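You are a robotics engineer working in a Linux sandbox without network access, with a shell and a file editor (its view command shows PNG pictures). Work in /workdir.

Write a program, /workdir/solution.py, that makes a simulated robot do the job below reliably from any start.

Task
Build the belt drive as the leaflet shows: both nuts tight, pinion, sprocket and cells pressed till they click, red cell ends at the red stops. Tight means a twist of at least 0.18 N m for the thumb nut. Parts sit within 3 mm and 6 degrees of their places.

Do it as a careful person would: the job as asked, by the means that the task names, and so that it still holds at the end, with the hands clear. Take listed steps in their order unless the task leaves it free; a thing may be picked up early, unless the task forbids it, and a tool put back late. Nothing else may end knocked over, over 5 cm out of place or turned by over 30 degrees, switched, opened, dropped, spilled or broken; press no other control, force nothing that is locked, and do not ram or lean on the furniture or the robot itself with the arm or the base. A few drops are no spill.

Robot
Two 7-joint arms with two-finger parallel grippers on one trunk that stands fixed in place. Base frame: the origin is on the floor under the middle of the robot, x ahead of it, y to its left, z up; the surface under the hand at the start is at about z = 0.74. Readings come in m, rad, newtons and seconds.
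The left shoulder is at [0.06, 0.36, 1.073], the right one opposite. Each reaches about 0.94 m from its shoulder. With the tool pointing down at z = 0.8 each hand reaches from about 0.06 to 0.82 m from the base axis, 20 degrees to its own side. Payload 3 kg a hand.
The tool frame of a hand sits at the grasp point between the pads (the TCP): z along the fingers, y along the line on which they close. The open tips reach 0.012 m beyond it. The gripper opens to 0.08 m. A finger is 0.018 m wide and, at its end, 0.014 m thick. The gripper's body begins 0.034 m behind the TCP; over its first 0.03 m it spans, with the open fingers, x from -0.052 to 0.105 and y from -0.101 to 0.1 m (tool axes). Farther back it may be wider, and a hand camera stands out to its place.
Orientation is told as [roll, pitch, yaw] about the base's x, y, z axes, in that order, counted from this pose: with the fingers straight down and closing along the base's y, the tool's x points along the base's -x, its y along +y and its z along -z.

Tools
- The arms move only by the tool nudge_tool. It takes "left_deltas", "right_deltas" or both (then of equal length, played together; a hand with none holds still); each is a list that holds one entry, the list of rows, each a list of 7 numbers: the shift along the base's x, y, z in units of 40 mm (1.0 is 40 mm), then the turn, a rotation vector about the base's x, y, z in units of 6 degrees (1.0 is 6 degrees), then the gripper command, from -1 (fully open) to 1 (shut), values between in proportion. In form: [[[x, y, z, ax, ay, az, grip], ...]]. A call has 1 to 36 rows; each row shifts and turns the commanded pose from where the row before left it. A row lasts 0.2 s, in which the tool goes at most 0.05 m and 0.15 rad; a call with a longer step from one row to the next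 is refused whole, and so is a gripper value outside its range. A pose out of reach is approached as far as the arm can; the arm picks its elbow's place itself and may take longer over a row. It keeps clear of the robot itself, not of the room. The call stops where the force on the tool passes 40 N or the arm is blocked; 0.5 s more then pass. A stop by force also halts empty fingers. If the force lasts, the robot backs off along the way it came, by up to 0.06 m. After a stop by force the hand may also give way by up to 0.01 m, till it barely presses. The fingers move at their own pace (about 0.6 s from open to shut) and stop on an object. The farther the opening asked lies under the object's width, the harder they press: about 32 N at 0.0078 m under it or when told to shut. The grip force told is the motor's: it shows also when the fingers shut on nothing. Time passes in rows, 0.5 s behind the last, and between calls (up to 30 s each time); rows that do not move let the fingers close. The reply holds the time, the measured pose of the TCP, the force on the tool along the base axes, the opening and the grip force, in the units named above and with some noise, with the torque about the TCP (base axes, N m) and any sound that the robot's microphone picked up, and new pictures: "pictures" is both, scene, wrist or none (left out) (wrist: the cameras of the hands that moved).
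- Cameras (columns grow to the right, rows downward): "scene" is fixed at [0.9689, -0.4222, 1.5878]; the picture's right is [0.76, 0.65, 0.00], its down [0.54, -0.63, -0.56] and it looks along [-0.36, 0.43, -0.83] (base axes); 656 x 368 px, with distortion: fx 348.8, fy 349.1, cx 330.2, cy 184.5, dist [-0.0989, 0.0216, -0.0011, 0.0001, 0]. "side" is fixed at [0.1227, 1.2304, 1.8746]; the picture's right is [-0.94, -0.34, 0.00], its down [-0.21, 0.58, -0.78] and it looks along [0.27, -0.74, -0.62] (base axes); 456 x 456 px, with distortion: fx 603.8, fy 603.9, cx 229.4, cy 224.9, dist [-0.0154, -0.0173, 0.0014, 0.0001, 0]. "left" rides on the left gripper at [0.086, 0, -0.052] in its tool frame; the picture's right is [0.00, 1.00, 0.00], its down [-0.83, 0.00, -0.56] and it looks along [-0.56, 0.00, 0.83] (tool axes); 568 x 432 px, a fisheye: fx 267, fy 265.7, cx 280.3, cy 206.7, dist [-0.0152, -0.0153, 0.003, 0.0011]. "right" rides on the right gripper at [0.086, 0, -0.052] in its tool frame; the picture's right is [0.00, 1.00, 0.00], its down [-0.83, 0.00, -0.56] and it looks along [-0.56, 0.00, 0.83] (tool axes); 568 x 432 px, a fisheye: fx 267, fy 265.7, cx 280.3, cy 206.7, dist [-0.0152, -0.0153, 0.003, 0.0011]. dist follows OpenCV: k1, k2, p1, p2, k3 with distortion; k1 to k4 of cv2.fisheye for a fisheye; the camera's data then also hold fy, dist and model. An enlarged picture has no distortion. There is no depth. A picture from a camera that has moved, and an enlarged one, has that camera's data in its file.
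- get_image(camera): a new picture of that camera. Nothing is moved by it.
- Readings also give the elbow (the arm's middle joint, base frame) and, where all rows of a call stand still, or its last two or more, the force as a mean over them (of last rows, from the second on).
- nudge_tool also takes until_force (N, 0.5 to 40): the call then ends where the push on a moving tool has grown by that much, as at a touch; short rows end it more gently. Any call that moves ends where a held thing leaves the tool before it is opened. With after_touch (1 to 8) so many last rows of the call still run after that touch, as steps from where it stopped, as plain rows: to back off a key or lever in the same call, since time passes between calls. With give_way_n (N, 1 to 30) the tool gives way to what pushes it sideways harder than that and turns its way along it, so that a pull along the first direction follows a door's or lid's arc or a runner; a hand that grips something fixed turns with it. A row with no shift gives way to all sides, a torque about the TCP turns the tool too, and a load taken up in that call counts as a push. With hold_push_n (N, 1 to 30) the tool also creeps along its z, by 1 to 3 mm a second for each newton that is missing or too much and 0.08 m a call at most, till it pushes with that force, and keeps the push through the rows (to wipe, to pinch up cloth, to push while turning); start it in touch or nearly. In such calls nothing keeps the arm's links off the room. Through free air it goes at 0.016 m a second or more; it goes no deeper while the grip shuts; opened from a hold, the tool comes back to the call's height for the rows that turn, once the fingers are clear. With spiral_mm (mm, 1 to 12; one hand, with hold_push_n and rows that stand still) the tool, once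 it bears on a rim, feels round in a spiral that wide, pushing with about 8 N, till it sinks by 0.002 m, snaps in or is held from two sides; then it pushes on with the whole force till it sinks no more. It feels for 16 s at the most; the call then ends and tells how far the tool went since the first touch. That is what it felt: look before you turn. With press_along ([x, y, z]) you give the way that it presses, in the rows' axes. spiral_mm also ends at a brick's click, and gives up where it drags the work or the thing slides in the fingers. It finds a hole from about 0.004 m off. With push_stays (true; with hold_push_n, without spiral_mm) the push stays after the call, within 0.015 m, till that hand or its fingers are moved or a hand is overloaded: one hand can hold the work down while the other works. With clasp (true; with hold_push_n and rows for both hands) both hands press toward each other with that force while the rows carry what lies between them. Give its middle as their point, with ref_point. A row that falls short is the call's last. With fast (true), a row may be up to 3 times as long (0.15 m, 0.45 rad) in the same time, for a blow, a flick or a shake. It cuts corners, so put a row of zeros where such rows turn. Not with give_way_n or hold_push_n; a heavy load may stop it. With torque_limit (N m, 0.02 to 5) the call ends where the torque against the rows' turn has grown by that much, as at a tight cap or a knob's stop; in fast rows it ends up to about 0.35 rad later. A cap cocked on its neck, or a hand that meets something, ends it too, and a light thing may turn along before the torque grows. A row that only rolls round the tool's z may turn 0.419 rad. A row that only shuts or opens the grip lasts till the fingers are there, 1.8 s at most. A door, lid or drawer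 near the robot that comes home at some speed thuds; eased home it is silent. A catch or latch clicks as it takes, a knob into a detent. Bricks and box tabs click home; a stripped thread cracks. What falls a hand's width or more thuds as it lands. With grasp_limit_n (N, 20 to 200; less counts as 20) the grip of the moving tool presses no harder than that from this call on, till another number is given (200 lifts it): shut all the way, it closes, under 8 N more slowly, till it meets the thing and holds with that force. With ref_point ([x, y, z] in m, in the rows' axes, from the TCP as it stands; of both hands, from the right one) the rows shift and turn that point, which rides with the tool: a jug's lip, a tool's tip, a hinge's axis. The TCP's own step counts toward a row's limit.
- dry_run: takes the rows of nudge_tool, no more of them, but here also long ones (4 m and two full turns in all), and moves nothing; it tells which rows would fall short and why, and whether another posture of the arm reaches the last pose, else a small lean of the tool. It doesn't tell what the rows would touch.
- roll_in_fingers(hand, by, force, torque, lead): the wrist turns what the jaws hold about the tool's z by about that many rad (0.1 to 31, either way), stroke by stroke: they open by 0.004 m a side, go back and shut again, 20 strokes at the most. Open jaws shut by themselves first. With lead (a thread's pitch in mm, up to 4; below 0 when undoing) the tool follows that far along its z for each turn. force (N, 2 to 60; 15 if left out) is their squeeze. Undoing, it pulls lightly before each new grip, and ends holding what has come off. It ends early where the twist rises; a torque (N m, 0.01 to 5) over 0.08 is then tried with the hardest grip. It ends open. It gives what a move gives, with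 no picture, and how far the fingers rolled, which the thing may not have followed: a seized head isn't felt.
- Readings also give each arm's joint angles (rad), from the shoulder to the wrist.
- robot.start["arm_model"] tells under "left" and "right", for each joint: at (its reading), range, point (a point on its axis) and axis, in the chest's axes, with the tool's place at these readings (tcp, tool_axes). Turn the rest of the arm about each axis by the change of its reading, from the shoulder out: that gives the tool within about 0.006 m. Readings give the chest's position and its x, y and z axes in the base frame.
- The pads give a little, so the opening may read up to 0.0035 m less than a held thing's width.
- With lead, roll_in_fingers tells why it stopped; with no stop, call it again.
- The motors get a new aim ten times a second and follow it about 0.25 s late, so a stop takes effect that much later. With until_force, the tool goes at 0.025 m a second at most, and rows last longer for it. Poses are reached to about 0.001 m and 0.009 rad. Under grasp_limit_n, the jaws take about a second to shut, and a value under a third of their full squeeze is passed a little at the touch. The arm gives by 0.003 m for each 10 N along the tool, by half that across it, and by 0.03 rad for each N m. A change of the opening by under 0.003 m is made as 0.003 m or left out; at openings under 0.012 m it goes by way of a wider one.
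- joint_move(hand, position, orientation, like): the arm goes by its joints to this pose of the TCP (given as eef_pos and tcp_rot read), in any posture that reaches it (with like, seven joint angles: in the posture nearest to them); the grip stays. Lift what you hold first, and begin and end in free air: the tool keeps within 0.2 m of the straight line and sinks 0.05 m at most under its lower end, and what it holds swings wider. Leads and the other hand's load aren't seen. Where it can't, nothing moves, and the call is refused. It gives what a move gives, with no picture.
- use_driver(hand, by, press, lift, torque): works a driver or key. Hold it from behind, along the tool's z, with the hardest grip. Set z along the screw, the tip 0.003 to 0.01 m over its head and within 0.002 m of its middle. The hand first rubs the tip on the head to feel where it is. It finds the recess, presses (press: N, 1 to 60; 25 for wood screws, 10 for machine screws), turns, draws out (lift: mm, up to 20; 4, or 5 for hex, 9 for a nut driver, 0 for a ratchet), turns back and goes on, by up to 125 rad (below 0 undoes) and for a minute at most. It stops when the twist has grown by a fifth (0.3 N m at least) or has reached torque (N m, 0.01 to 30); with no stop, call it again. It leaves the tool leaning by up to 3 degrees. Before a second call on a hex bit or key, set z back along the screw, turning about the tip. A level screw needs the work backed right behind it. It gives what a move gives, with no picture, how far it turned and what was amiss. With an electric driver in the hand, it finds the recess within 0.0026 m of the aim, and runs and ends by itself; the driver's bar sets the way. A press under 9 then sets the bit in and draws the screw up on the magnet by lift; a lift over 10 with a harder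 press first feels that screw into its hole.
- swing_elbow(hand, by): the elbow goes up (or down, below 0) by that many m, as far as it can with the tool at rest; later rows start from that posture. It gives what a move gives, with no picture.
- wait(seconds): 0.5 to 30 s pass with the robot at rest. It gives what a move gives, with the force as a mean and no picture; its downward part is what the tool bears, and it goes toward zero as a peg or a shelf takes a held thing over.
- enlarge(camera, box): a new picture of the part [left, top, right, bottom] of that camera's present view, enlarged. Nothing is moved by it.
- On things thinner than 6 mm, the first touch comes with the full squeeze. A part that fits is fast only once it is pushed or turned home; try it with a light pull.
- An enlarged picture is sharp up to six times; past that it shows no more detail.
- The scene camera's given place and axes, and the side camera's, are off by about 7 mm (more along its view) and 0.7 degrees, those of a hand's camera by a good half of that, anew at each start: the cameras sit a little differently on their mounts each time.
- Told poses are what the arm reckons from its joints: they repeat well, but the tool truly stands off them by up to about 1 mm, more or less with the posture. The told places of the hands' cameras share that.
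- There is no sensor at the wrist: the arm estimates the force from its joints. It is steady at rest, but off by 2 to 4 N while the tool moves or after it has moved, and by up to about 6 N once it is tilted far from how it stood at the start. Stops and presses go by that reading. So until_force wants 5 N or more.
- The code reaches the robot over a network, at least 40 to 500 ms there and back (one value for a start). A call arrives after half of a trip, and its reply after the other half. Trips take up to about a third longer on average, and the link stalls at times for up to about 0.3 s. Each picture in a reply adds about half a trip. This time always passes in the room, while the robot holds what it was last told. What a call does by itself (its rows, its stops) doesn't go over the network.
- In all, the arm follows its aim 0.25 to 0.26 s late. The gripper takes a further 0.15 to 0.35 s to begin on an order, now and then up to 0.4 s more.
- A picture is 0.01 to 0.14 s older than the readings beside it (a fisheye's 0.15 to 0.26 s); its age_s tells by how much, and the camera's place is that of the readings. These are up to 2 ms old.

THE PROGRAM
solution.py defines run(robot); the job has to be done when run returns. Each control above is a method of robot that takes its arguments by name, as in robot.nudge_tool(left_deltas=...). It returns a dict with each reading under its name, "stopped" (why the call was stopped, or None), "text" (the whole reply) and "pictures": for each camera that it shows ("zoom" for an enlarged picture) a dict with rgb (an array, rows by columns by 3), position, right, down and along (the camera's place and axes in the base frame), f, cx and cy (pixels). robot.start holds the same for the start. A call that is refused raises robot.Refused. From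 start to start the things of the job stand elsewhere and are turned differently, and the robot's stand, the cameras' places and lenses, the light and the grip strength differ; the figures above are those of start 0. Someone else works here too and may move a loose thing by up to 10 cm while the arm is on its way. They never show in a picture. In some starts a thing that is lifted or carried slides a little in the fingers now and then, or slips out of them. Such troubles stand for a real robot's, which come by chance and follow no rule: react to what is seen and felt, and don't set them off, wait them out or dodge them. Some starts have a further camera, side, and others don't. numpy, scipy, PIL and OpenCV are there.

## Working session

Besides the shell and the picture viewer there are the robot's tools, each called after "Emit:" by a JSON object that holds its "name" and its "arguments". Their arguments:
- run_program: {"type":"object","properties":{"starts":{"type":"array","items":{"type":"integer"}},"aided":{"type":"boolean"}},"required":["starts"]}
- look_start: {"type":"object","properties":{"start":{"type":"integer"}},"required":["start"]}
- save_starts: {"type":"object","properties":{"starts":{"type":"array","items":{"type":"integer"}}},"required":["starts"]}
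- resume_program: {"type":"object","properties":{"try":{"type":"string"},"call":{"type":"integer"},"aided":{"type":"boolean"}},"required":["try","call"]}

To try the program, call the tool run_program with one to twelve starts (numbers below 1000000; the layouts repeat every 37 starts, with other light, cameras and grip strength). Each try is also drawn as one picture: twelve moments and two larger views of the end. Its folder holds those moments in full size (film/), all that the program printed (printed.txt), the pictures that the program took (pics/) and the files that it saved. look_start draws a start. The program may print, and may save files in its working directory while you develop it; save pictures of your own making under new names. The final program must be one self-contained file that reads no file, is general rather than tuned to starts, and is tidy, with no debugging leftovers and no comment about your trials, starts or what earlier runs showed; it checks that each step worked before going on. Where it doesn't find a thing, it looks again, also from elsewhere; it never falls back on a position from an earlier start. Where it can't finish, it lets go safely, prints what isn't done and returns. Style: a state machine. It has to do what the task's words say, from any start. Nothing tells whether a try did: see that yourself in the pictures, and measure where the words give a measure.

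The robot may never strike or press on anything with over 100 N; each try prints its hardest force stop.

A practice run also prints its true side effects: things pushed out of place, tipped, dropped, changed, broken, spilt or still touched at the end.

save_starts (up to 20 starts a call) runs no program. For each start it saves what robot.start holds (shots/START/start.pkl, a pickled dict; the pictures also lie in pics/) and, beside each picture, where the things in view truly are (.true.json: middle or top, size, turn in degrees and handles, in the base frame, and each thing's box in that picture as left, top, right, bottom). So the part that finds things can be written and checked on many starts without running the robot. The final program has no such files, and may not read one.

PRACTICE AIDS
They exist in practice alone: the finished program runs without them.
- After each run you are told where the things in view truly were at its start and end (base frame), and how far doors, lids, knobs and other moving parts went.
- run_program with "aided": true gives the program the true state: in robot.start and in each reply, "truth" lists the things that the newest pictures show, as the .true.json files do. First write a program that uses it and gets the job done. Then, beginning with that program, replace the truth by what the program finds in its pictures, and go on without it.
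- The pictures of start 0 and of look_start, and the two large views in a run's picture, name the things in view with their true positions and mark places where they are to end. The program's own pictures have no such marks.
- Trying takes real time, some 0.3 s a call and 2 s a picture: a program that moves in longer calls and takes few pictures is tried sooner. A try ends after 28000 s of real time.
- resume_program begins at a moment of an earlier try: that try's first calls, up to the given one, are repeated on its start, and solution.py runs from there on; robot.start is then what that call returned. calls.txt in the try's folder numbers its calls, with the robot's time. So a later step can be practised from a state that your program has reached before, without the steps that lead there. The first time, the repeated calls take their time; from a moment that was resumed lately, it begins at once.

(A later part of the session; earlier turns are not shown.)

Emit:
{"name": "run_program", "arguments": {"starts": [114,117,118,121,122,123,124,125,129,131,132,133], "aided": true}}

```text
start 114: the program ran to its end; ended at 96 s after 49 calls; force stops 0; side effects: none; picture: runs/020_start114/film.png
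truly, at the start (base frame, m): can motor middle [0.482, -0.075, 0.762], turned 168.0 degrees; white bush middle [0.771, 0.277, 0.762], turned -173.0 degrees; white gear middle [0.83, -0.274, 0.756], turned -12.0 degrees; yellow bush middle [0.815, 0.027, 0.766], turned -33.0 degrees; yellow gear middle [0.696, -0.212, 0.757], turned 25.0 degrees; blue bush middle [0.783, 0.186, 0.77], turned 51.0 degrees; blue gear middle [0.555, -0.225, 0.766], turned 76.0 degrees; gear bridge middle [0.78, -0.007, 0.761], turned -90.0 degrees; motor pinion middle [0.595, 0.218, 0.762], turned -90.0 degrees; thumb nut middle [0.824, 0.161, 0.756], turned 22.0 degrees; thumb nut middle [0.689, 0.203, 0.756], turned 139.0 degrees; chain sprocket middle [0.557, -0.318, 0.756], turned -68.0 degrees; cell middle [0.831, -0.217, 0.754], turned 180.0 degrees; cell middle [0.714, -0.331, 0.756], turned -68.0 degrees; drive plate middle [0.658, -0.007, 0.792], turned -90.0 degrees; blue t-shirt middle [0.783, -0.487, 0.775], its own corners (two of the hem, then the upper outer ends) [[0.705, -0.494, 0.745], [0.777, -0.484, 0.745], [0.834, -0.588, 0.745], [0.729, -0.411, 0.745]], the middle of its top edge [0.868, -0.511, 0.749], 20% lying open
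truly, at the end (base frame, m): can motor middle [0.482, -0.075, 0.762], turned 168.0 degrees; white bush middle [0.771, 0.277, 0.762], turned -173.0 degrees; white gear middle [0.83, -0.274, 0.756], turned -12.0 degrees; yellow bush middle [0.815, 0.027, 0.766], turned -33.0 degrees; yellow gear middle [0.696, -0.212, 0.757], turned 25.0 degrees; blue bush middle [0.783, 0.186, 0.77], turned 51.0 degrees; blue gear middle [0.555, -0.225, 0.766], turned 76.0 degrees; gear bridge middle [0.78, -0.007, 0.761], turned -90.0 degrees; motor pinion middle [0.595, 0.218, 0.762], turned -90.0 degrees; thumb nut middle [0.824, 0.161, 0.756], turned 22.0 degrees; thumb nut middle [0.689, 0.203, 0.756], turned 139.0 degrees; chain sprocket middle [0.557, -0.318, 0.756], turned -68.0 degrees; cell middle [0.831, -0.217, 0.754], turned 180.0 degrees; cell middle [0.714, -0.331, 0.756], turned -68.0 degrees; blue t-shirt middle [0.783, -0.487, 0.775], its own corners (two of the hem, then the upper outer ends) [[0.705, -0.494, 0.745], [0.777, -0.484, 0.745], [0.834, -0.588, 0.745], [0.729, -0.411, 0.745]], the middle of its top edge [0.868, -0.511, 0.749], 20% lying open; laundry basket middle [0.78, -0.5, 0.78], turned -90.0 degrees

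start 117: the program ran to its end; ended at 98 s after 50 calls; force stops 0; side effects: none; picture: runs/020_start117/film.png
truly, at the start (base frame, m): can motor middle [0.516, 0.16, 0.762], turned -88.0 degrees; white bush middle [0.577, 0.349, 0.753], turned -41.0 degrees; white gear middle [0.803, -0.248, 0.757], turned -100.0 degrees; yellow bush middle [0.823, -0.01, 0.766], turned -102.0 degrees; yellow gear middle [0.68, -0.177, 0.765], turned -90.0 degrees; blue bush middle [0.692, 0.134, 0.77], turned 36.0 degrees; blue gear middle [0.595, -0.177, 0.774], turned -90.0 degrees; gear bridge middle [0.78, -0.007, 0.761], turned -90.0 degrees; motor pinion middle [0.595, 0.218, 0.762], turned -90.0 degrees; thumb nut middle [0.702, 0.176, 0.756], turned 102.0 degrees; thumb nut middle [0.805, 0.194, 0.756], turned -64.0 degrees; chain sprocket middle [0.526, -0.269, 0.754], turned -24.0 degrees; cell middle [0.691, -0.226, 0.756], turned 5.0 degrees; cell middle [0.725, -0.305, 0.756], turned -90.0 degrees; drive plate middle [0.658, -0.007, 0.792], turned -90.0 degrees; belt drive work board middle [0.68, -0.007, 0.751], turned -90.0 degrees
truly, at the end (base frame, m): can motor middle [0.516, 0.16, 0.762], turned -88.0 degrees; white bush middle [0.577, 0.349, 0.753], turned -41.0 degrees; white gear middle [0.803, -0.248, 0.757], turned -100.0 degrees; yellow bush middle [0.823, -0.01, 0.766], turned -102.0 degrees; yellow gear middle [0.68, -0.177, 0.765], turned -90.0 degrees; blue bush middle [0.692, 0.134, 0.77], turned 36.0 degrees; blue gear middle [0.595, -0.177, 0.774], turned -90.0 degrees; gear bridge middle [0.78, -0.007, 0.761], turned -90.0 degrees; motor pinion middle [0.595, 0.218, 0.762], turned -90.0 degrees; thumb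 nut middle [0.702, 0.176, 0.756], turned 102.0 degrees; thumb nut middle [0.805, 0.194, 0.756], turned -64.0 degrees; chain sprocket middle [0.526, -0.269, 0.754], turned -24.0 degrees; cell middle [0.691, -0.226, 0.756], turned 5.0 degrees; cell middle [0.725, -0.305, 0.756], turned -90.0 degrees; blue t-shirt middle [0.783, -0.487, 0.775], its own corners (two of the hem, then the upper outer ends) [[0.705, -0.494, 0.745], [0.777, -0.484, 0.745], [0.834, -0.588, 0.745], [0.729, -0.411, 0.745]], the middle of its top edge [0.868, -0.511, 0.749], 20% lying open; laundry basket middle [0.78, -0.5, 0.78], turned -90.0 degrees

start 118: the program ran to its end; ended at 107 s after 49 calls; force stops 0; side effects: none; picture: runs/020_start118/film.png
truly, at the start (base frame, m): can motor middle [0.466, -0.072, 0.762], turned 145.0 degrees; white bush middle [0.541, 0.213, 0.762], turned -12.0 degrees; white gear middle [0.71, -0.288, 0.757], turned -178.0 degrees; yellow bush middle [0.739, -0.001, 0.766], turned 114.0 degrees; yellow gear middle [0.832, -0.174, 0.755], turned 180.0 degrees; blue bush middle [0.764, 0.073, 0.77], turned -50.0 degrees; blue gear middle [0.618, -0.254, 0.77], turned 2.0 degrees; gear bridge middle [0.78, -0.057, 0.761], turned -90.0 degrees; motor pinion middle [0.595, 0.168, 0.762], turned -90.0 degrees; thumb nut middle [0.811, 0.094, 0.756], turned 101.0 degrees; thumb nut middle [0.771, 0.168, 0.756], turned 150.0 degrees; chain sprocket middle [0.582, -0.374, 0.756], turned -19.0 degrees; cell middle [0.793, -0.259, 0.756], turned 86.0 degrees; cell middle [0.706, -0.35, 0.756], turned -10.0 degrees; drive plate middle [0.658, -0.057, 0.792], turned -90.0 degrees; belt drive work board middle [0.68, -0.057, 0.751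], turned -90.0 degrees
truly, at the end (base frame, m): can motor middle [0.466, -0.072, 0.762], turned 145.0 degrees; white bush middle [0.541, 0.213, 0.762], turned -12.0 degrees; white gear middle [0.71, -0.288, 0.757], turned -178.0 degrees; yellow bush middle [0.739, -0.001, 0.766], turned 114.0 degrees; yellow gear middle [0.832, -0.174, 0.755], turned 180.0 degrees; blue bush middle [0.764, 0.073, 0.77], turned -50.0 degrees; blue gear middle [0.618, -0.254, 0.77], turned 2.0 degrees; gear bridge middle [0.78, -0.057, 0.761], turned -90.0 degrees; motor pinion middle [0.595, 0.168, 0.762], turned -90.0 degrees; thumb nut middle [0.811, 0.094, 0.756], turned 101.0 degrees; thumb nut middle [0.771, 0.168, 0.756], turned 150.0 degrees; chain sprocket middle [0.582, -0.374, 0.756], turned -19.0 degrees; cell middle [0.793, -0.259, 0.756], turned 86.0 degrees; cell middle [0.706, -0.35, 0.756], turned -10.0 degrees; blue t-shirt middle [0.783, -0.537, 0.775], its own corners (two of the hem, then the upper outer ends) [[0.705, -0.544, 0.745], [0.777, -0.534, 0.745], [0.834, -0.638, 0.745], [0.729, -0.461, 0.745]], the middle of its top edge [0.868, -0.561, 0.749], 20% lying open; laundry basket middle [0.78, -0.55, 0.78], turned -90.0 degrees

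start 121: the program ran to its end; ended at 101 s after 49 calls; force stops 0; side effects: none; picture: runs/020_start121/film.png
truly, at the start (base frame, m): can motor middle [0.489, 0.12, 0.762], turned -6.0 degrees; white bush middle [0.611, 0.25, 0.762], turned 115.0 degrees; white gear middle [0.68, -0.312, 0.765], turned -90.0 degrees; yellow bush middle [0.665, 0.079, 0.766], turned -102.0 degrees; yellow gear middle [0.68, -0.227, 0.765], turned -90.0 degrees; blue bush middle [0.794, 0.158, 0.77], turned -58.0 degrees; blue gear middle [0.542, -0.221, 0.766], turned 123.0 degrees; gear bridge middle [0.78, -0.057, 0.761], turned -90.0 degrees; motor pinion middle [0.595, 0.168, 0.762], turned -90.0 degrees; thumb nut middle [0.776, 0.104, 0.756], turned -100.0 degrees; thumb nut middle [0.84, 0.101, 0.747], turned 144.0 degrees; chain sprocket middle [0.579, -0.352, 0.756], turned -45.0 degrees; cell middle [0.798, -0.276, 0.756], turned -38.0 degrees; cell middle [0.667, -0.37, 0.756], turned 20.0 degrees; drive plate middle [0.658, -0.057, 0.792], turned -90.0 degrees; belt drive work board middle [0.68, -0.057, 0.751], turned -90.0 degrees
truly, at the end (base frame, m): can motor middle [0.489, 0.12, 0.762], turned -6.0 degrees; white bush middle [0.611, 0.25, 0.762], turned 115.0 degrees; white gear middle [0.68, -0.312, 0.765], turned -90.0 degrees; yellow bush middle [0.665, 0.079, 0.766], turned -102.0 degrees; yellow gear middle [0.68, -0.227, 0.765], turned -90.0 degrees; blue bush middle [0.794, 0.158, 0.77], turned -58.0 degrees; blue gear middle [0.542, -0.221, 0.766], turned 123.0 degrees; gear bridge middle [0.78, -0.057, 0.761], turned -90.0 degrees; motor pinion middle [0.595, 0.168, 0.762], turned -90.0 degrees; thumb nut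 middle [0.776, 0.104, 0.756], turned -100.0 degrees; thumb nut middle [0.84, 0.101, 0.747], turned 144.0 degrees; chain sprocket middle [0.579, -0.352, 0.756], turned -45.0 degrees; cell middle [0.798, -0.276, 0.756], turned -38.0 degrees; cell middle [0.667, -0.37, 0.756], turned 20.0 degrees; blue t-shirt middle [0.783, -0.537, 0.775], its own corners (two of the hem, then the upper outer ends) [[0.705, -0.544, 0.745], [0.777, -0.534, 0.745], [0.834, -0.638, 0.745], [0.729, -0.461, 0.745]], the middle of its top edge [0.868, -0.561, 0.749], 20% lying open; laundry basket middle [0.78, -0.55, 0.78], turned -90.0 degrees

start 122: the program ran to its end; ended at 96 s after 49 calls; force stops 0; side effects: none; picture: runs/020_start122/film.png
truly, at the start (base frame, m): can motor middle [0.445, 0.042, 0.762], turned -15.0 degrees; white bush middle [0.749, 0.351, 0.762], turned 34.0 degrees; white gear middle [0.657, -0.191, 0.761], turned -96.0 degrees; yellow bush middle [0.683, 0.229, 0.766], turned -40.0 degrees; yellow gear middle [0.64, -0.118, 0.757], turned -29.0 degrees; blue bush middle [0.74, 0.133, 0.77], turned -105.0 degrees; blue gear middle [0.526, -0.183, 0.764], turned -83.0 degrees; gear bridge middle [0.78, 0.043, 0.761], turned -90.0 degrees; motor pinion middle [0.595, 0.268, 0.762], turned -90.0 degrees; thumb nut middle [0.73, 0.208, 0.756], turned -90.0 degrees; thumb nut middle [0.716, 0.265, 0.756], turned -15.0 degrees; chain sprocket middle [0.581, -0.284, 0.756], turned 180.0 degrees; cell middle [0.853, -0.11, 0.747], turned -69.0 degrees; cell middle [0.804, -0.257, 0.756], turned -113.0 degrees; drive plate middle [0.658, 0.043, 0.792], turned -90.0 degrees; belt drive work board middle [0.68, 0.043, 0.751], turned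 -90.0 degrees
truly, at the end (base frame, m): can motor middle [0.445, 0.042, 0.762], turned -15.0 degrees; white bush middle [0.749, 0.351, 0.762], turned 34.0 degrees; white gear middle [0.657, -0.191, 0.761], turned -96.0 degrees; yellow bush middle [0.683, 0.229, 0.766], turned -40.0 degrees; yellow gear middle [0.64, -0.118, 0.757], turned -29.0 degrees; blue bush middle [0.74, 0.133, 0.77], turned -105.0 degrees; blue gear middle [0.526, -0.183, 0.764], turned -83.0 degrees; gear bridge middle [0.78, 0.043, 0.761], turned -90.0 degrees; motor pinion middle [0.595, 0.268, 0.762], turned -90.0 degrees; thumb nut middle [0.73, 0.208, 0.756], turned -90.0 degrees; thumb nut middle [0.716, 0.265, 0.756], turned -15.0 degrees; chain sprocket middle [0.581, -0.284, 0.756], turned 180.0 degrees; cell middle [0.853, -0.11, 0.747], turned -69.0 degrees; cell middle [0.804, -0.257, 0.756], turned -113.0 degrees; blue t-shirt middle [0.782, -0.437, 0.775], its own corners (two of the hem, then the upper outer ends) [[0.705, -0.444, 0.745], [0.777, -0.435, 0.745], [0.833, -0.538, 0.745], [0.728, -0.362, 0.745]], the middle of its top edge [0.868, -0.461, 0.749], 20% lying open; laundry basket middle [0.78, -0.45, 0.78], turned -90.0 degrees

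start 123: the program ran to its end; ended at 107 s after 49 calls; force stops 0; side effects: none; picture: runs/020_start123/film.png
truly, at the start (base frame, m): can motor middle [0.488, 0.272, 0.754], turned -84.0 degrees; white bush middle [0.756, 0.393, 0.762], turned -86.0 degrees; white gear middle [0.701, -0.221, 0.757], turned -144.0 degrees; yellow bush middle [0.743, 0.26, 0.766], turned 67.0 degrees; yellow gear middle [0.68, -0.077, 0.765], turned -90.0 degrees; blue bush middle [0.688, 0.285, 0.77], turned 165.0 degrees; blue gear middle [0.515, -0.048, 0.762], turned 177.0 degrees; gear bridge middle [0.78, 0.093, 0.761], turned -90.0 degrees; motor pinion middle [0.595, 0.318, 0.762], turned -90.0 degrees; thumb nut middle [0.8, 0.225, 0.756], turned 36.0 degrees; thumb nut middle [0.745, 0.305, 0.756], turned -128.0 degrees; chain sprocket middle [0.595, -0.162, 0.764], turned -90.0 degrees; cell middle [0.806, -0.111, 0.756], turned -173.0 degrees; cell middle [0.835, -0.178, 0.747], turned -95.0 degrees; drive plate middle [0.658, 0.093, 0.792], turned -90.0 degrees; belt drive work board middle [0.68, 0.093, 0.751], turned -90.0 degrees
truly, at the end (base frame, m): can motor middle [0.488, 0.272, 0.754], turned -84.0 degrees; white bush middle [0.756, 0.393, 0.762], turned -86.0 degrees; white gear middle [0.701, -0.221, 0.757], turned -144.0 degrees; yellow bush middle [0.743, 0.26, 0.766], turned 67.0 degrees; yellow gear middle [0.68, -0.077, 0.765], turned -90.0 degrees; blue bush middle [0.688, 0.285, 0.77], turned 165.0 degrees; blue gear middle [0.515, -0.048, 0.762], turned 177.0 degrees; gear bridge middle [0.78, 0.093, 0.761], turned -90.0 degrees; motor pinion middle [0.595, 0.318, 0.762], turned -90.0 degrees; thumb nut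 middle [0.8, 0.225, 0.756], turned 36.0 degrees; thumb nut middle [0.745, 0.305, 0.756], turned -128.0 degrees; chain sprocket middle [0.595, -0.162, 0.764], turned -90.0 degrees; cell middle [0.806, -0.111, 0.756], turned -173.0 degrees; cell middle [0.835, -0.178, 0.747], turned -95.0 degrees; blue t-shirt middle [0.783, -0.387, 0.775], its own corners (two of the hem, then the upper outer ends) [[0.705, -0.394, 0.745], [0.777, -0.384, 0.745], [0.833, -0.488, 0.745], [0.729, -0.311, 0.745]], the middle of its top edge [0.868, -0.411, 0.749], 20% lying open; laundry basket middle [0.78, -0.4, 0.78], turned -90.0 degrees

start 124: the program ran to its end; ended at 116 s after 50 calls; force stops 0; side effects: none; picture: runs/020_start124/film.png
truly, at the start (base frame, m): can motor middle [0.564, 0.078, 0.771], turned 133.0 degrees; white bush middle [0.519, 0.336, 0.753], turned 89.0 degrees; white gear middle [0.683, -0.263, 0.757], turned 82.0 degrees; yellow bush middle [0.835, 0.128, 0.757], turned -150.0 degrees; yellow gear middle [0.674, -0.1, 0.762], turned -177.0 degrees; blue bush middle [0.845, 0.228, 0.761], turned -109.0 degrees; blue gear middle [0.582, -0.157, 0.77], turned -58.0 degrees; gear bridge middle [0.78, 0.043, 0.761], turned -90.0 degrees; motor pinion middle [0.595, 0.268, 0.762], turned -90.0 degrees; thumb nut middle [0.751, 0.211, 0.756], turned 28.0 degrees; thumb nut middle [0.816, 0.272, 0.756], turned -96.0 degrees; chain sprocket middle [0.579, -0.259, 0.756], turned -87.0 degrees; cell middle [0.84, -0.128, 0.747], turned 89.0 degrees; cell middle [0.817, -0.234, 0.756], turned -106.0 degrees; drive plate middle [0.658, 0.043, 0.792], turned -90.0 degrees; belt drive work board middle [0.68, 0.043, 0.751], turned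 -90.0 degrees
truly, at the end (base frame, m): can motor middle [0.564, 0.078, 0.771], turned 133.0 degrees; white bush middle [0.519, 0.336, 0.753], turned 89.0 degrees; white gear middle [0.683, -0.263, 0.757], turned 82.0 degrees; yellow bush middle [0.835, 0.128, 0.757], turned -150.0 degrees; yellow gear middle [0.674, -0.1, 0.762], turned -177.0 degrees; blue bush middle [0.845, 0.228, 0.761], turned -109.0 degrees; blue gear middle [0.582, -0.157, 0.77], turned -58.0 degrees; gear bridge middle [0.78, 0.043, 0.761], turned -90.0 degrees; motor pinion middle [0.595, 0.268, 0.762], turned -90.0 degrees; thumb nut middle [0.751, 0.211, 0.756], turned 28.0 degrees; thumb nut middle [0.816, 0.272, 0.756], turned -96.0 degrees; chain sprocket middle [0.579, -0.259, 0.756], turned -87.0 degrees; cell middle [0.84, -0.128, 0.747], turned 89.0 degrees; cell middle [0.817, -0.234, 0.756], turned -106.0 degrees; blue t-shirt middle [0.783, -0.437, 0.775], its own corners (two of the hem, then the upper outer ends) [[0.705, -0.444, 0.745], [0.777, -0.434, 0.745], [0.834, -0.538, 0.745], [0.729, -0.361, 0.745]], the middle of its top edge [0.868, -0.461, 0.749], 20% lying open; laundry basket middle [0.78, -0.45, 0.78], turned -90.0 degrees

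start 125: the program ran to its end; ended at 103 s after 49 calls; force stops 0; side effects: none; picture: runs/020_start125/film.png
truly, at the start (base frame, m): can motor middle [0.564, 0.011, 0.771], turned 134.0 degrees; white bush middle [0.739, 0.213, 0.762], turned 129.0 degrees; white gear middle [0.618, -0.33, 0.761], turned 40.0 degrees; yellow bush middle [0.713, 0.133, 0.766], turned 23.0 degrees; yellow gear middle [0.68, -0.227, 0.765], turned -90.0 degrees; blue bush middle [0.66, 0.168, 0.77], turned -90.0 degrees; blue gear middle [0.562, -0.233, 0.77], turned 172.0 degrees; gear bridge middle [0.78, -0.057, 0.761], turned -90.0 degrees; motor pinion middle [0.595, 0.168, 0.762], turned -90.0 degrees; thumb nut middle [0.797, 0.113, 0.756], turned 167.0 degrees; thumb nut middle [0.783, 0.159, 0.756], turned 133.0 degrees; chain sprocket middle [0.517, -0.32, 0.747], turned 15.0 degrees; cell middle [0.755, -0.227, 0.762], turned -90.0 degrees; cell middle [0.789, -0.371, 0.756], turned -2.0 degrees; drive plate middle [0.658, -0.057, 0.792], turned -90.0 degrees; belt drive work board middle [0.68, -0.057, 0.751], turned -90.0 degrees
truly, at the end (base frame, m): can motor middle [0.564, 0.011, 0.771], turned 134.0 degrees; white bush middle [0.739, 0.213, 0.762], turned 129.0 degrees; white gear middle [0.618, -0.33, 0.761], turned 40.0 degrees; yellow bush middle [0.713, 0.133, 0.766], turned 23.0 degrees; yellow gear middle [0.68, -0.227, 0.765], turned -90.0 degrees; blue bush middle [0.66, 0.168, 0.77], turned -90.0 degrees; blue gear middle [0.562, -0.233, 0.77], turned 172.0 degrees; gear bridge middle [0.78, -0.057, 0.761], turned -90.0 degrees; motor pinion middle [0.595, 0.168, 0.762], turned -90.0 degrees; thumb nut middle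 [0.797, 0.113, 0.756], turned 167.0 degrees; thumb nut middle [0.783, 0.159, 0.756], turned 133.0 degrees; chain sprocket middle [0.517, -0.32, 0.747], turned 15.0 degrees; cell middle [0.755, -0.227, 0.762], turned -90.0 degrees; cell middle [0.789, -0.371, 0.756], turned -2.0 degrees; blue t-shirt middle [0.783, -0.537, 0.775], its own corners (two of the hem, then the upper outer ends) [[0.705, -0.544, 0.745], [0.777, -0.534, 0.745], [0.834, -0.638, 0.745], [0.729, -0.461, 0.745]], the middle of its top edge [0.868, -0.561, 0.749], 20% lying open; laundry basket middle [0.78, -0.55, 0.78], turned -90.0 degrees

start 129: the program ran to its end; ended at 107 s after 49 calls; force stops 0; side effects: none; picture: runs/020_start129/film.png
truly, at the start (base frame, m): can motor middle [0.554, 0.084, 0.771], turned 135.0 degrees; white bush middle [0.789, 0.327, 0.762], turned -153.0 degrees; white gear middle [0.736, -0.266, 0.757], turned 25.0 degrees; yellow bush middle [0.841, 0.054, 0.757], turned -148.0 degrees; yellow gear middle [0.822, -0.167, 0.757], turned -167.0 degrees; blue bush middle [0.816, 0.106, 0.77], turned -56.0 degrees; blue gear middle [0.551, -0.104, 0.766], turned -103.0 degrees; gear bridge middle [0.78, 0.043, 0.761], turned -90.0 degrees; motor pinion middle [0.595, 0.268, 0.762], turned -90.0 degrees; thumb nut middle [0.845, 0.174, 0.747], turned -161.0 degrees; thumb nut middle [0.798, 0.216, 0.756], turned 170.0 degrees; chain sprocket middle [0.591, -0.283, 0.756], turned -77.0 degrees; cell middle [0.803, -0.098, 0.756], turned -112.0 degrees; cell middle [0.822, -0.252, 0.756], turned 173.0 degrees; drive plate middle [0.658, 0.043, 0.792], turned -90.0 degrees; belt drive work board middle [0.68, 0.043, 0.751], turned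 -90.0 degrees
truly, at the end (base frame, m): can motor middle [0.554, 0.084, 0.771], turned 135.0 degrees; white bush middle [0.789, 0.327, 0.762], turned -153.0 degrees; white gear middle [0.736, -0.266, 0.757], turned 25.0 degrees; yellow bush middle [0.841, 0.054, 0.757], turned -148.0 degrees; yellow gear middle [0.822, -0.167, 0.757], turned -167.0 degrees; blue bush middle [0.816, 0.106, 0.77], turned -56.0 degrees; blue gear middle [0.551, -0.104, 0.766], turned -103.0 degrees; gear bridge middle [0.78, 0.043, 0.761], turned -90.0 degrees; motor pinion middle [0.595, 0.268, 0.762], turned -90.0 degrees; thumb nut middle [0.845, 0.174, 0.747], turned -161.0 degrees; thumb nut middle [0.798, 0.216, 0.756], turned 170.0 degrees; chain sprocket middle [0.591, -0.283, 0.756], turned -77.0 degrees; cell middle [0.803, -0.098, 0.756], turned -112.0 degrees; cell middle [0.822, -0.252, 0.756], turned 173.0 degrees; blue t-shirt middle [0.782, -0.437, 0.775], its own corners (two of the hem, then the upper outer ends) [[0.705, -0.444, 0.745], [0.777, -0.435, 0.745], [0.833, -0.538, 0.745], [0.728, -0.362, 0.745]], the middle of its top edge [0.868, -0.461, 0.749], 20% lying open; laundry basket middle [0.78, -0.45, 0.78], turned -90.0 degrees

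start 131: the program ran to its end; ended at 110 s after 49 calls; force stops 0; side effects: none; picture: runs/020_start131/film.png
truly, at the start (base frame, m): can motor middle [0.459, -0.03, 0.762], turned -177.0 degrees; white bush middle [0.761, 0.267, 0.762], turned -153.0 degrees; white gear middle [0.609, -0.377, 0.757], turned 123.0 degrees; yellow bush middle [0.853, 0.058, 0.757], turned 94.0 degrees; yellow gear middle [0.68, -0.227, 0.765], turned -90.0 degrees; blue bush middle [0.695, 0.171, 0.77], turned -144.0 degrees; blue gear middle [0.563, -0.236, 0.77], turned 59.0 degrees; gear bridge middle [0.78, -0.057, 0.761], turned -90.0 degrees; motor pinion middle [0.595, 0.168, 0.762], turned -90.0 degrees; thumb nut middle [0.743, 0.094, 0.756], turned -87.0 degrees; thumb nut middle [0.815, 0.148, 0.756], turned -44.0 degrees; chain sprocket middle [0.507, -0.337, 0.747], turned -60.0 degrees; cell middle [0.755, -0.227, 0.762], turned -90.0 degrees; cell middle [0.695, -0.393, 0.756], turned -2.0 degrees; drive plate middle [0.658, -0.057, 0.792], turned -90.0 degrees; belt drive work board middle [0.68, -0.057, 0.751], turned -90.0 degrees
truly, at the end (base frame, m): can motor middle [0.459, -0.03, 0.762], turned -177.0 degrees; white bush middle [0.761, 0.267, 0.762], turned -153.0 degrees; white gear middle [0.609, -0.377, 0.757], turned 123.0 degrees; yellow bush middle [0.853, 0.058, 0.757], turned 94.0 degrees; yellow gear middle [0.68, -0.227, 0.765], turned -90.0 degrees; blue bush middle [0.695, 0.171, 0.77], turned -144.0 degrees; blue gear middle [0.563, -0.236, 0.77], turned 59.0 degrees; gear bridge middle [0.78, -0.057, 0.761], turned -90.0 degrees; motor pinion middle [0.595, 0.168, 0.762], turned -90.0 degrees; thumb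 nut middle [0.743, 0.094, 0.756], turned -87.0 degrees; thumb nut middle [0.815, 0.148, 0.756], turned -44.0 degrees; chain sprocket middle [0.507, -0.337, 0.747], turned -60.0 degrees; cell middle [0.755, -0.227, 0.762], turned -90.0 degrees; cell middle [0.695, -0.393, 0.756], turned -2.0 degrees; blue t-shirt middle [0.783, -0.537, 0.775], its own corners (two of the hem, then the upper outer ends) [[0.705, -0.544, 0.745], [0.777, -0.534, 0.745], [0.834, -0.638, 0.745], [0.729, -0.461, 0.745]], the middle of its top edge [0.868, -0.561, 0.749], 20% lying open; laundry basket middle [0.78, -0.55, 0.78], turned -90.0 degrees

start 132: the program ran to its end; ended at 101 s after 49 calls; force stops 0; side effects: none; picture: runs/020_start132/film.png
truly, at the start (base frame, m): can motor middle [0.539, 0.27, 0.771], turned 139.0 degrees; white bush middle [0.688, 0.351, 0.762], turned -72.0 degrees; white gear middle [0.721, -0.169, 0.76], turned -135.0 degrees; yellow bush middle [0.742, 0.179, 0.766], turned 25.0 degrees; yellow gear middle [0.792, -0.045, 0.757], turned 175.0 degrees; blue bush middle [0.767, 0.307, 0.77], turned -156.0 degrees; blue gear middle [0.544, -0.062, 0.766], turned -122.0 degrees; gear bridge middle [0.78, 0.093, 0.761], turned -90.0 degrees; motor pinion middle [0.595, 0.318, 0.762], turned -90.0 degrees; thumb nut middle [0.718, 0.293, 0.756], turned 17.0 degrees; thumb nut middle [0.813, 0.317, 0.756], turned -1.0 degrees; chain sprocket middle [0.585, -0.208, 0.756], turned -141.0 degrees; cell middle [0.81, -0.108, 0.756], turned 51.0 degrees; cell middle [0.887, -0.245, 0.747], turned 58.0 degrees; drive plate middle [0.658, 0.093, 0.792], turned -90.0 degrees; belt drive work board middle [0.68, 0.093, 0.751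], turned -90.0 degrees
truly, at the end (base frame, m): can motor middle [0.539, 0.27, 0.771], turned 139.0 degrees; white bush middle [0.688, 0.351, 0.762], turned -72.0 degrees; white gear middle [0.721, -0.169, 0.76], turned -135.0 degrees; yellow bush middle [0.742, 0.179, 0.766], turned 25.0 degrees; yellow gear middle [0.792, -0.045, 0.757], turned 175.0 degrees; blue bush middle [0.767, 0.307, 0.77], turned -156.0 degrees; blue gear middle [0.544, -0.062, 0.766], turned -122.0 degrees; gear bridge middle [0.78, 0.093, 0.761], turned -90.0 degrees; motor pinion middle [0.595, 0.318, 0.762], turned -90.0 degrees; thumb nut middle [0.718, 0.293, 0.756], turned 17.0 degrees; thumb nut middle [0.813, 0.317, 0.756], turned -1.0 degrees; chain sprocket middle [0.585, -0.208, 0.756], turned -141.0 degrees; cell middle [0.81, -0.108, 0.756], turned 51.0 degrees; cell middle [0.887, -0.245, 0.747], turned 58.0 degrees; blue t-shirt middle [0.783, -0.387, 0.775], its own corners (two of the hem, then the upper outer ends) [[0.705, -0.394, 0.745], [0.777, -0.384, 0.745], [0.833, -0.488, 0.745], [0.729, -0.311, 0.745]], the middle of its top edge [0.868, -0.411, 0.749], 20% lying open; laundry basket middle [0.78, -0.4, 0.78], turned -90.0 degrees

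start 133: the program ran to its end; ended at 100 s after 49 calls; force stops 0; side effects: none; picture: runs/020_start133/film.png
truly, at the start (base frame, m): can motor middle [0.623, 0.192, 0.771], turned 28.0 degrees; white bush middle [0.793, 0.287, 0.762], turned -18.0 degrees; white gear middle [0.631, -0.269, 0.757], turned -86.0 degrees; yellow bush middle [0.739, 0.198, 0.766], turned 79.0 degrees; yellow gear middle [0.68, -0.127, 0.765], turned -90.0 degrees; blue bush middle [0.742, 0.055, 0.77], turned -10.0 degrees; blue gear middle [0.546, -0.166, 0.766], turned -90.0 degrees; gear bridge middle [0.78, 0.043, 0.761], turned -90.0 degrees; motor pinion middle [0.595, 0.268, 0.762], turned -90.0 degrees; thumb nut middle [0.809, 0.182, 0.756], turned 165.0 degrees; thumb nut middle [0.842, 0.234, 0.747], turned 164.0 degrees; chain sprocket middle [0.554, -0.288, 0.756], turned -90.0 degrees; cell middle [0.797, -0.132, 0.756], turned -2.0 degrees; cell middle [0.794, -0.272, 0.756], turned -66.0 degrees; drive plate middle [0.658, 0.043, 0.792], turned -90.0 degrees; belt drive work board middle [0.68, 0.043, 0.751], turned -90.0 degrees
truly, at the end (base frame, m): can motor middle [0.623, 0.192, 0.771], turned 28.0 degrees; white bush middle [0.793, 0.287, 0.762], turned -18.0 degrees; white gear middle [0.631, -0.269, 0.757], turned -86.0 degrees; yellow bush middle [0.739, 0.198, 0.766], turned 79.0 degrees; yellow gear middle [0.68, -0.127, 0.765], turned -90.0 degrees; blue bush middle [0.742, 0.055, 0.77], turned -10.0 degrees; blue gear middle [0.546, -0.166, 0.766], turned -90.0 degrees; gear bridge middle [0.78, 0.043, 0.761], turned -90.0 degrees; motor pinion middle [0.595, 0.268, 0.762], turned -90.0 degrees; thumb nut middle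 [0.809, 0.182, 0.756], turned 165.0 degrees; thumb nut middle [0.842, 0.234, 0.747], turned 164.0 degrees; chain sprocket middle [0.554, -0.288, 0.756], turned -90.0 degrees; cell middle [0.797, -0.132, 0.756], turned -2.0 degrees; cell middle [0.794, -0.272, 0.756], turned -66.0 degrees; blue t-shirt middle [0.782, -0.437, 0.775], its own corners (two of the hem, then the upper outer ends) [[0.705, -0.444, 0.745], [0.777, -0.435, 0.745], [0.833, -0.538, 0.745], [0.728, -0.362, 0.745]], the middle of its top edge [0.868, -0.461, 0.749], 20% lying open; laundry basket middle [0.78, -0.45, 0.78], turned -90.0 degrees
```

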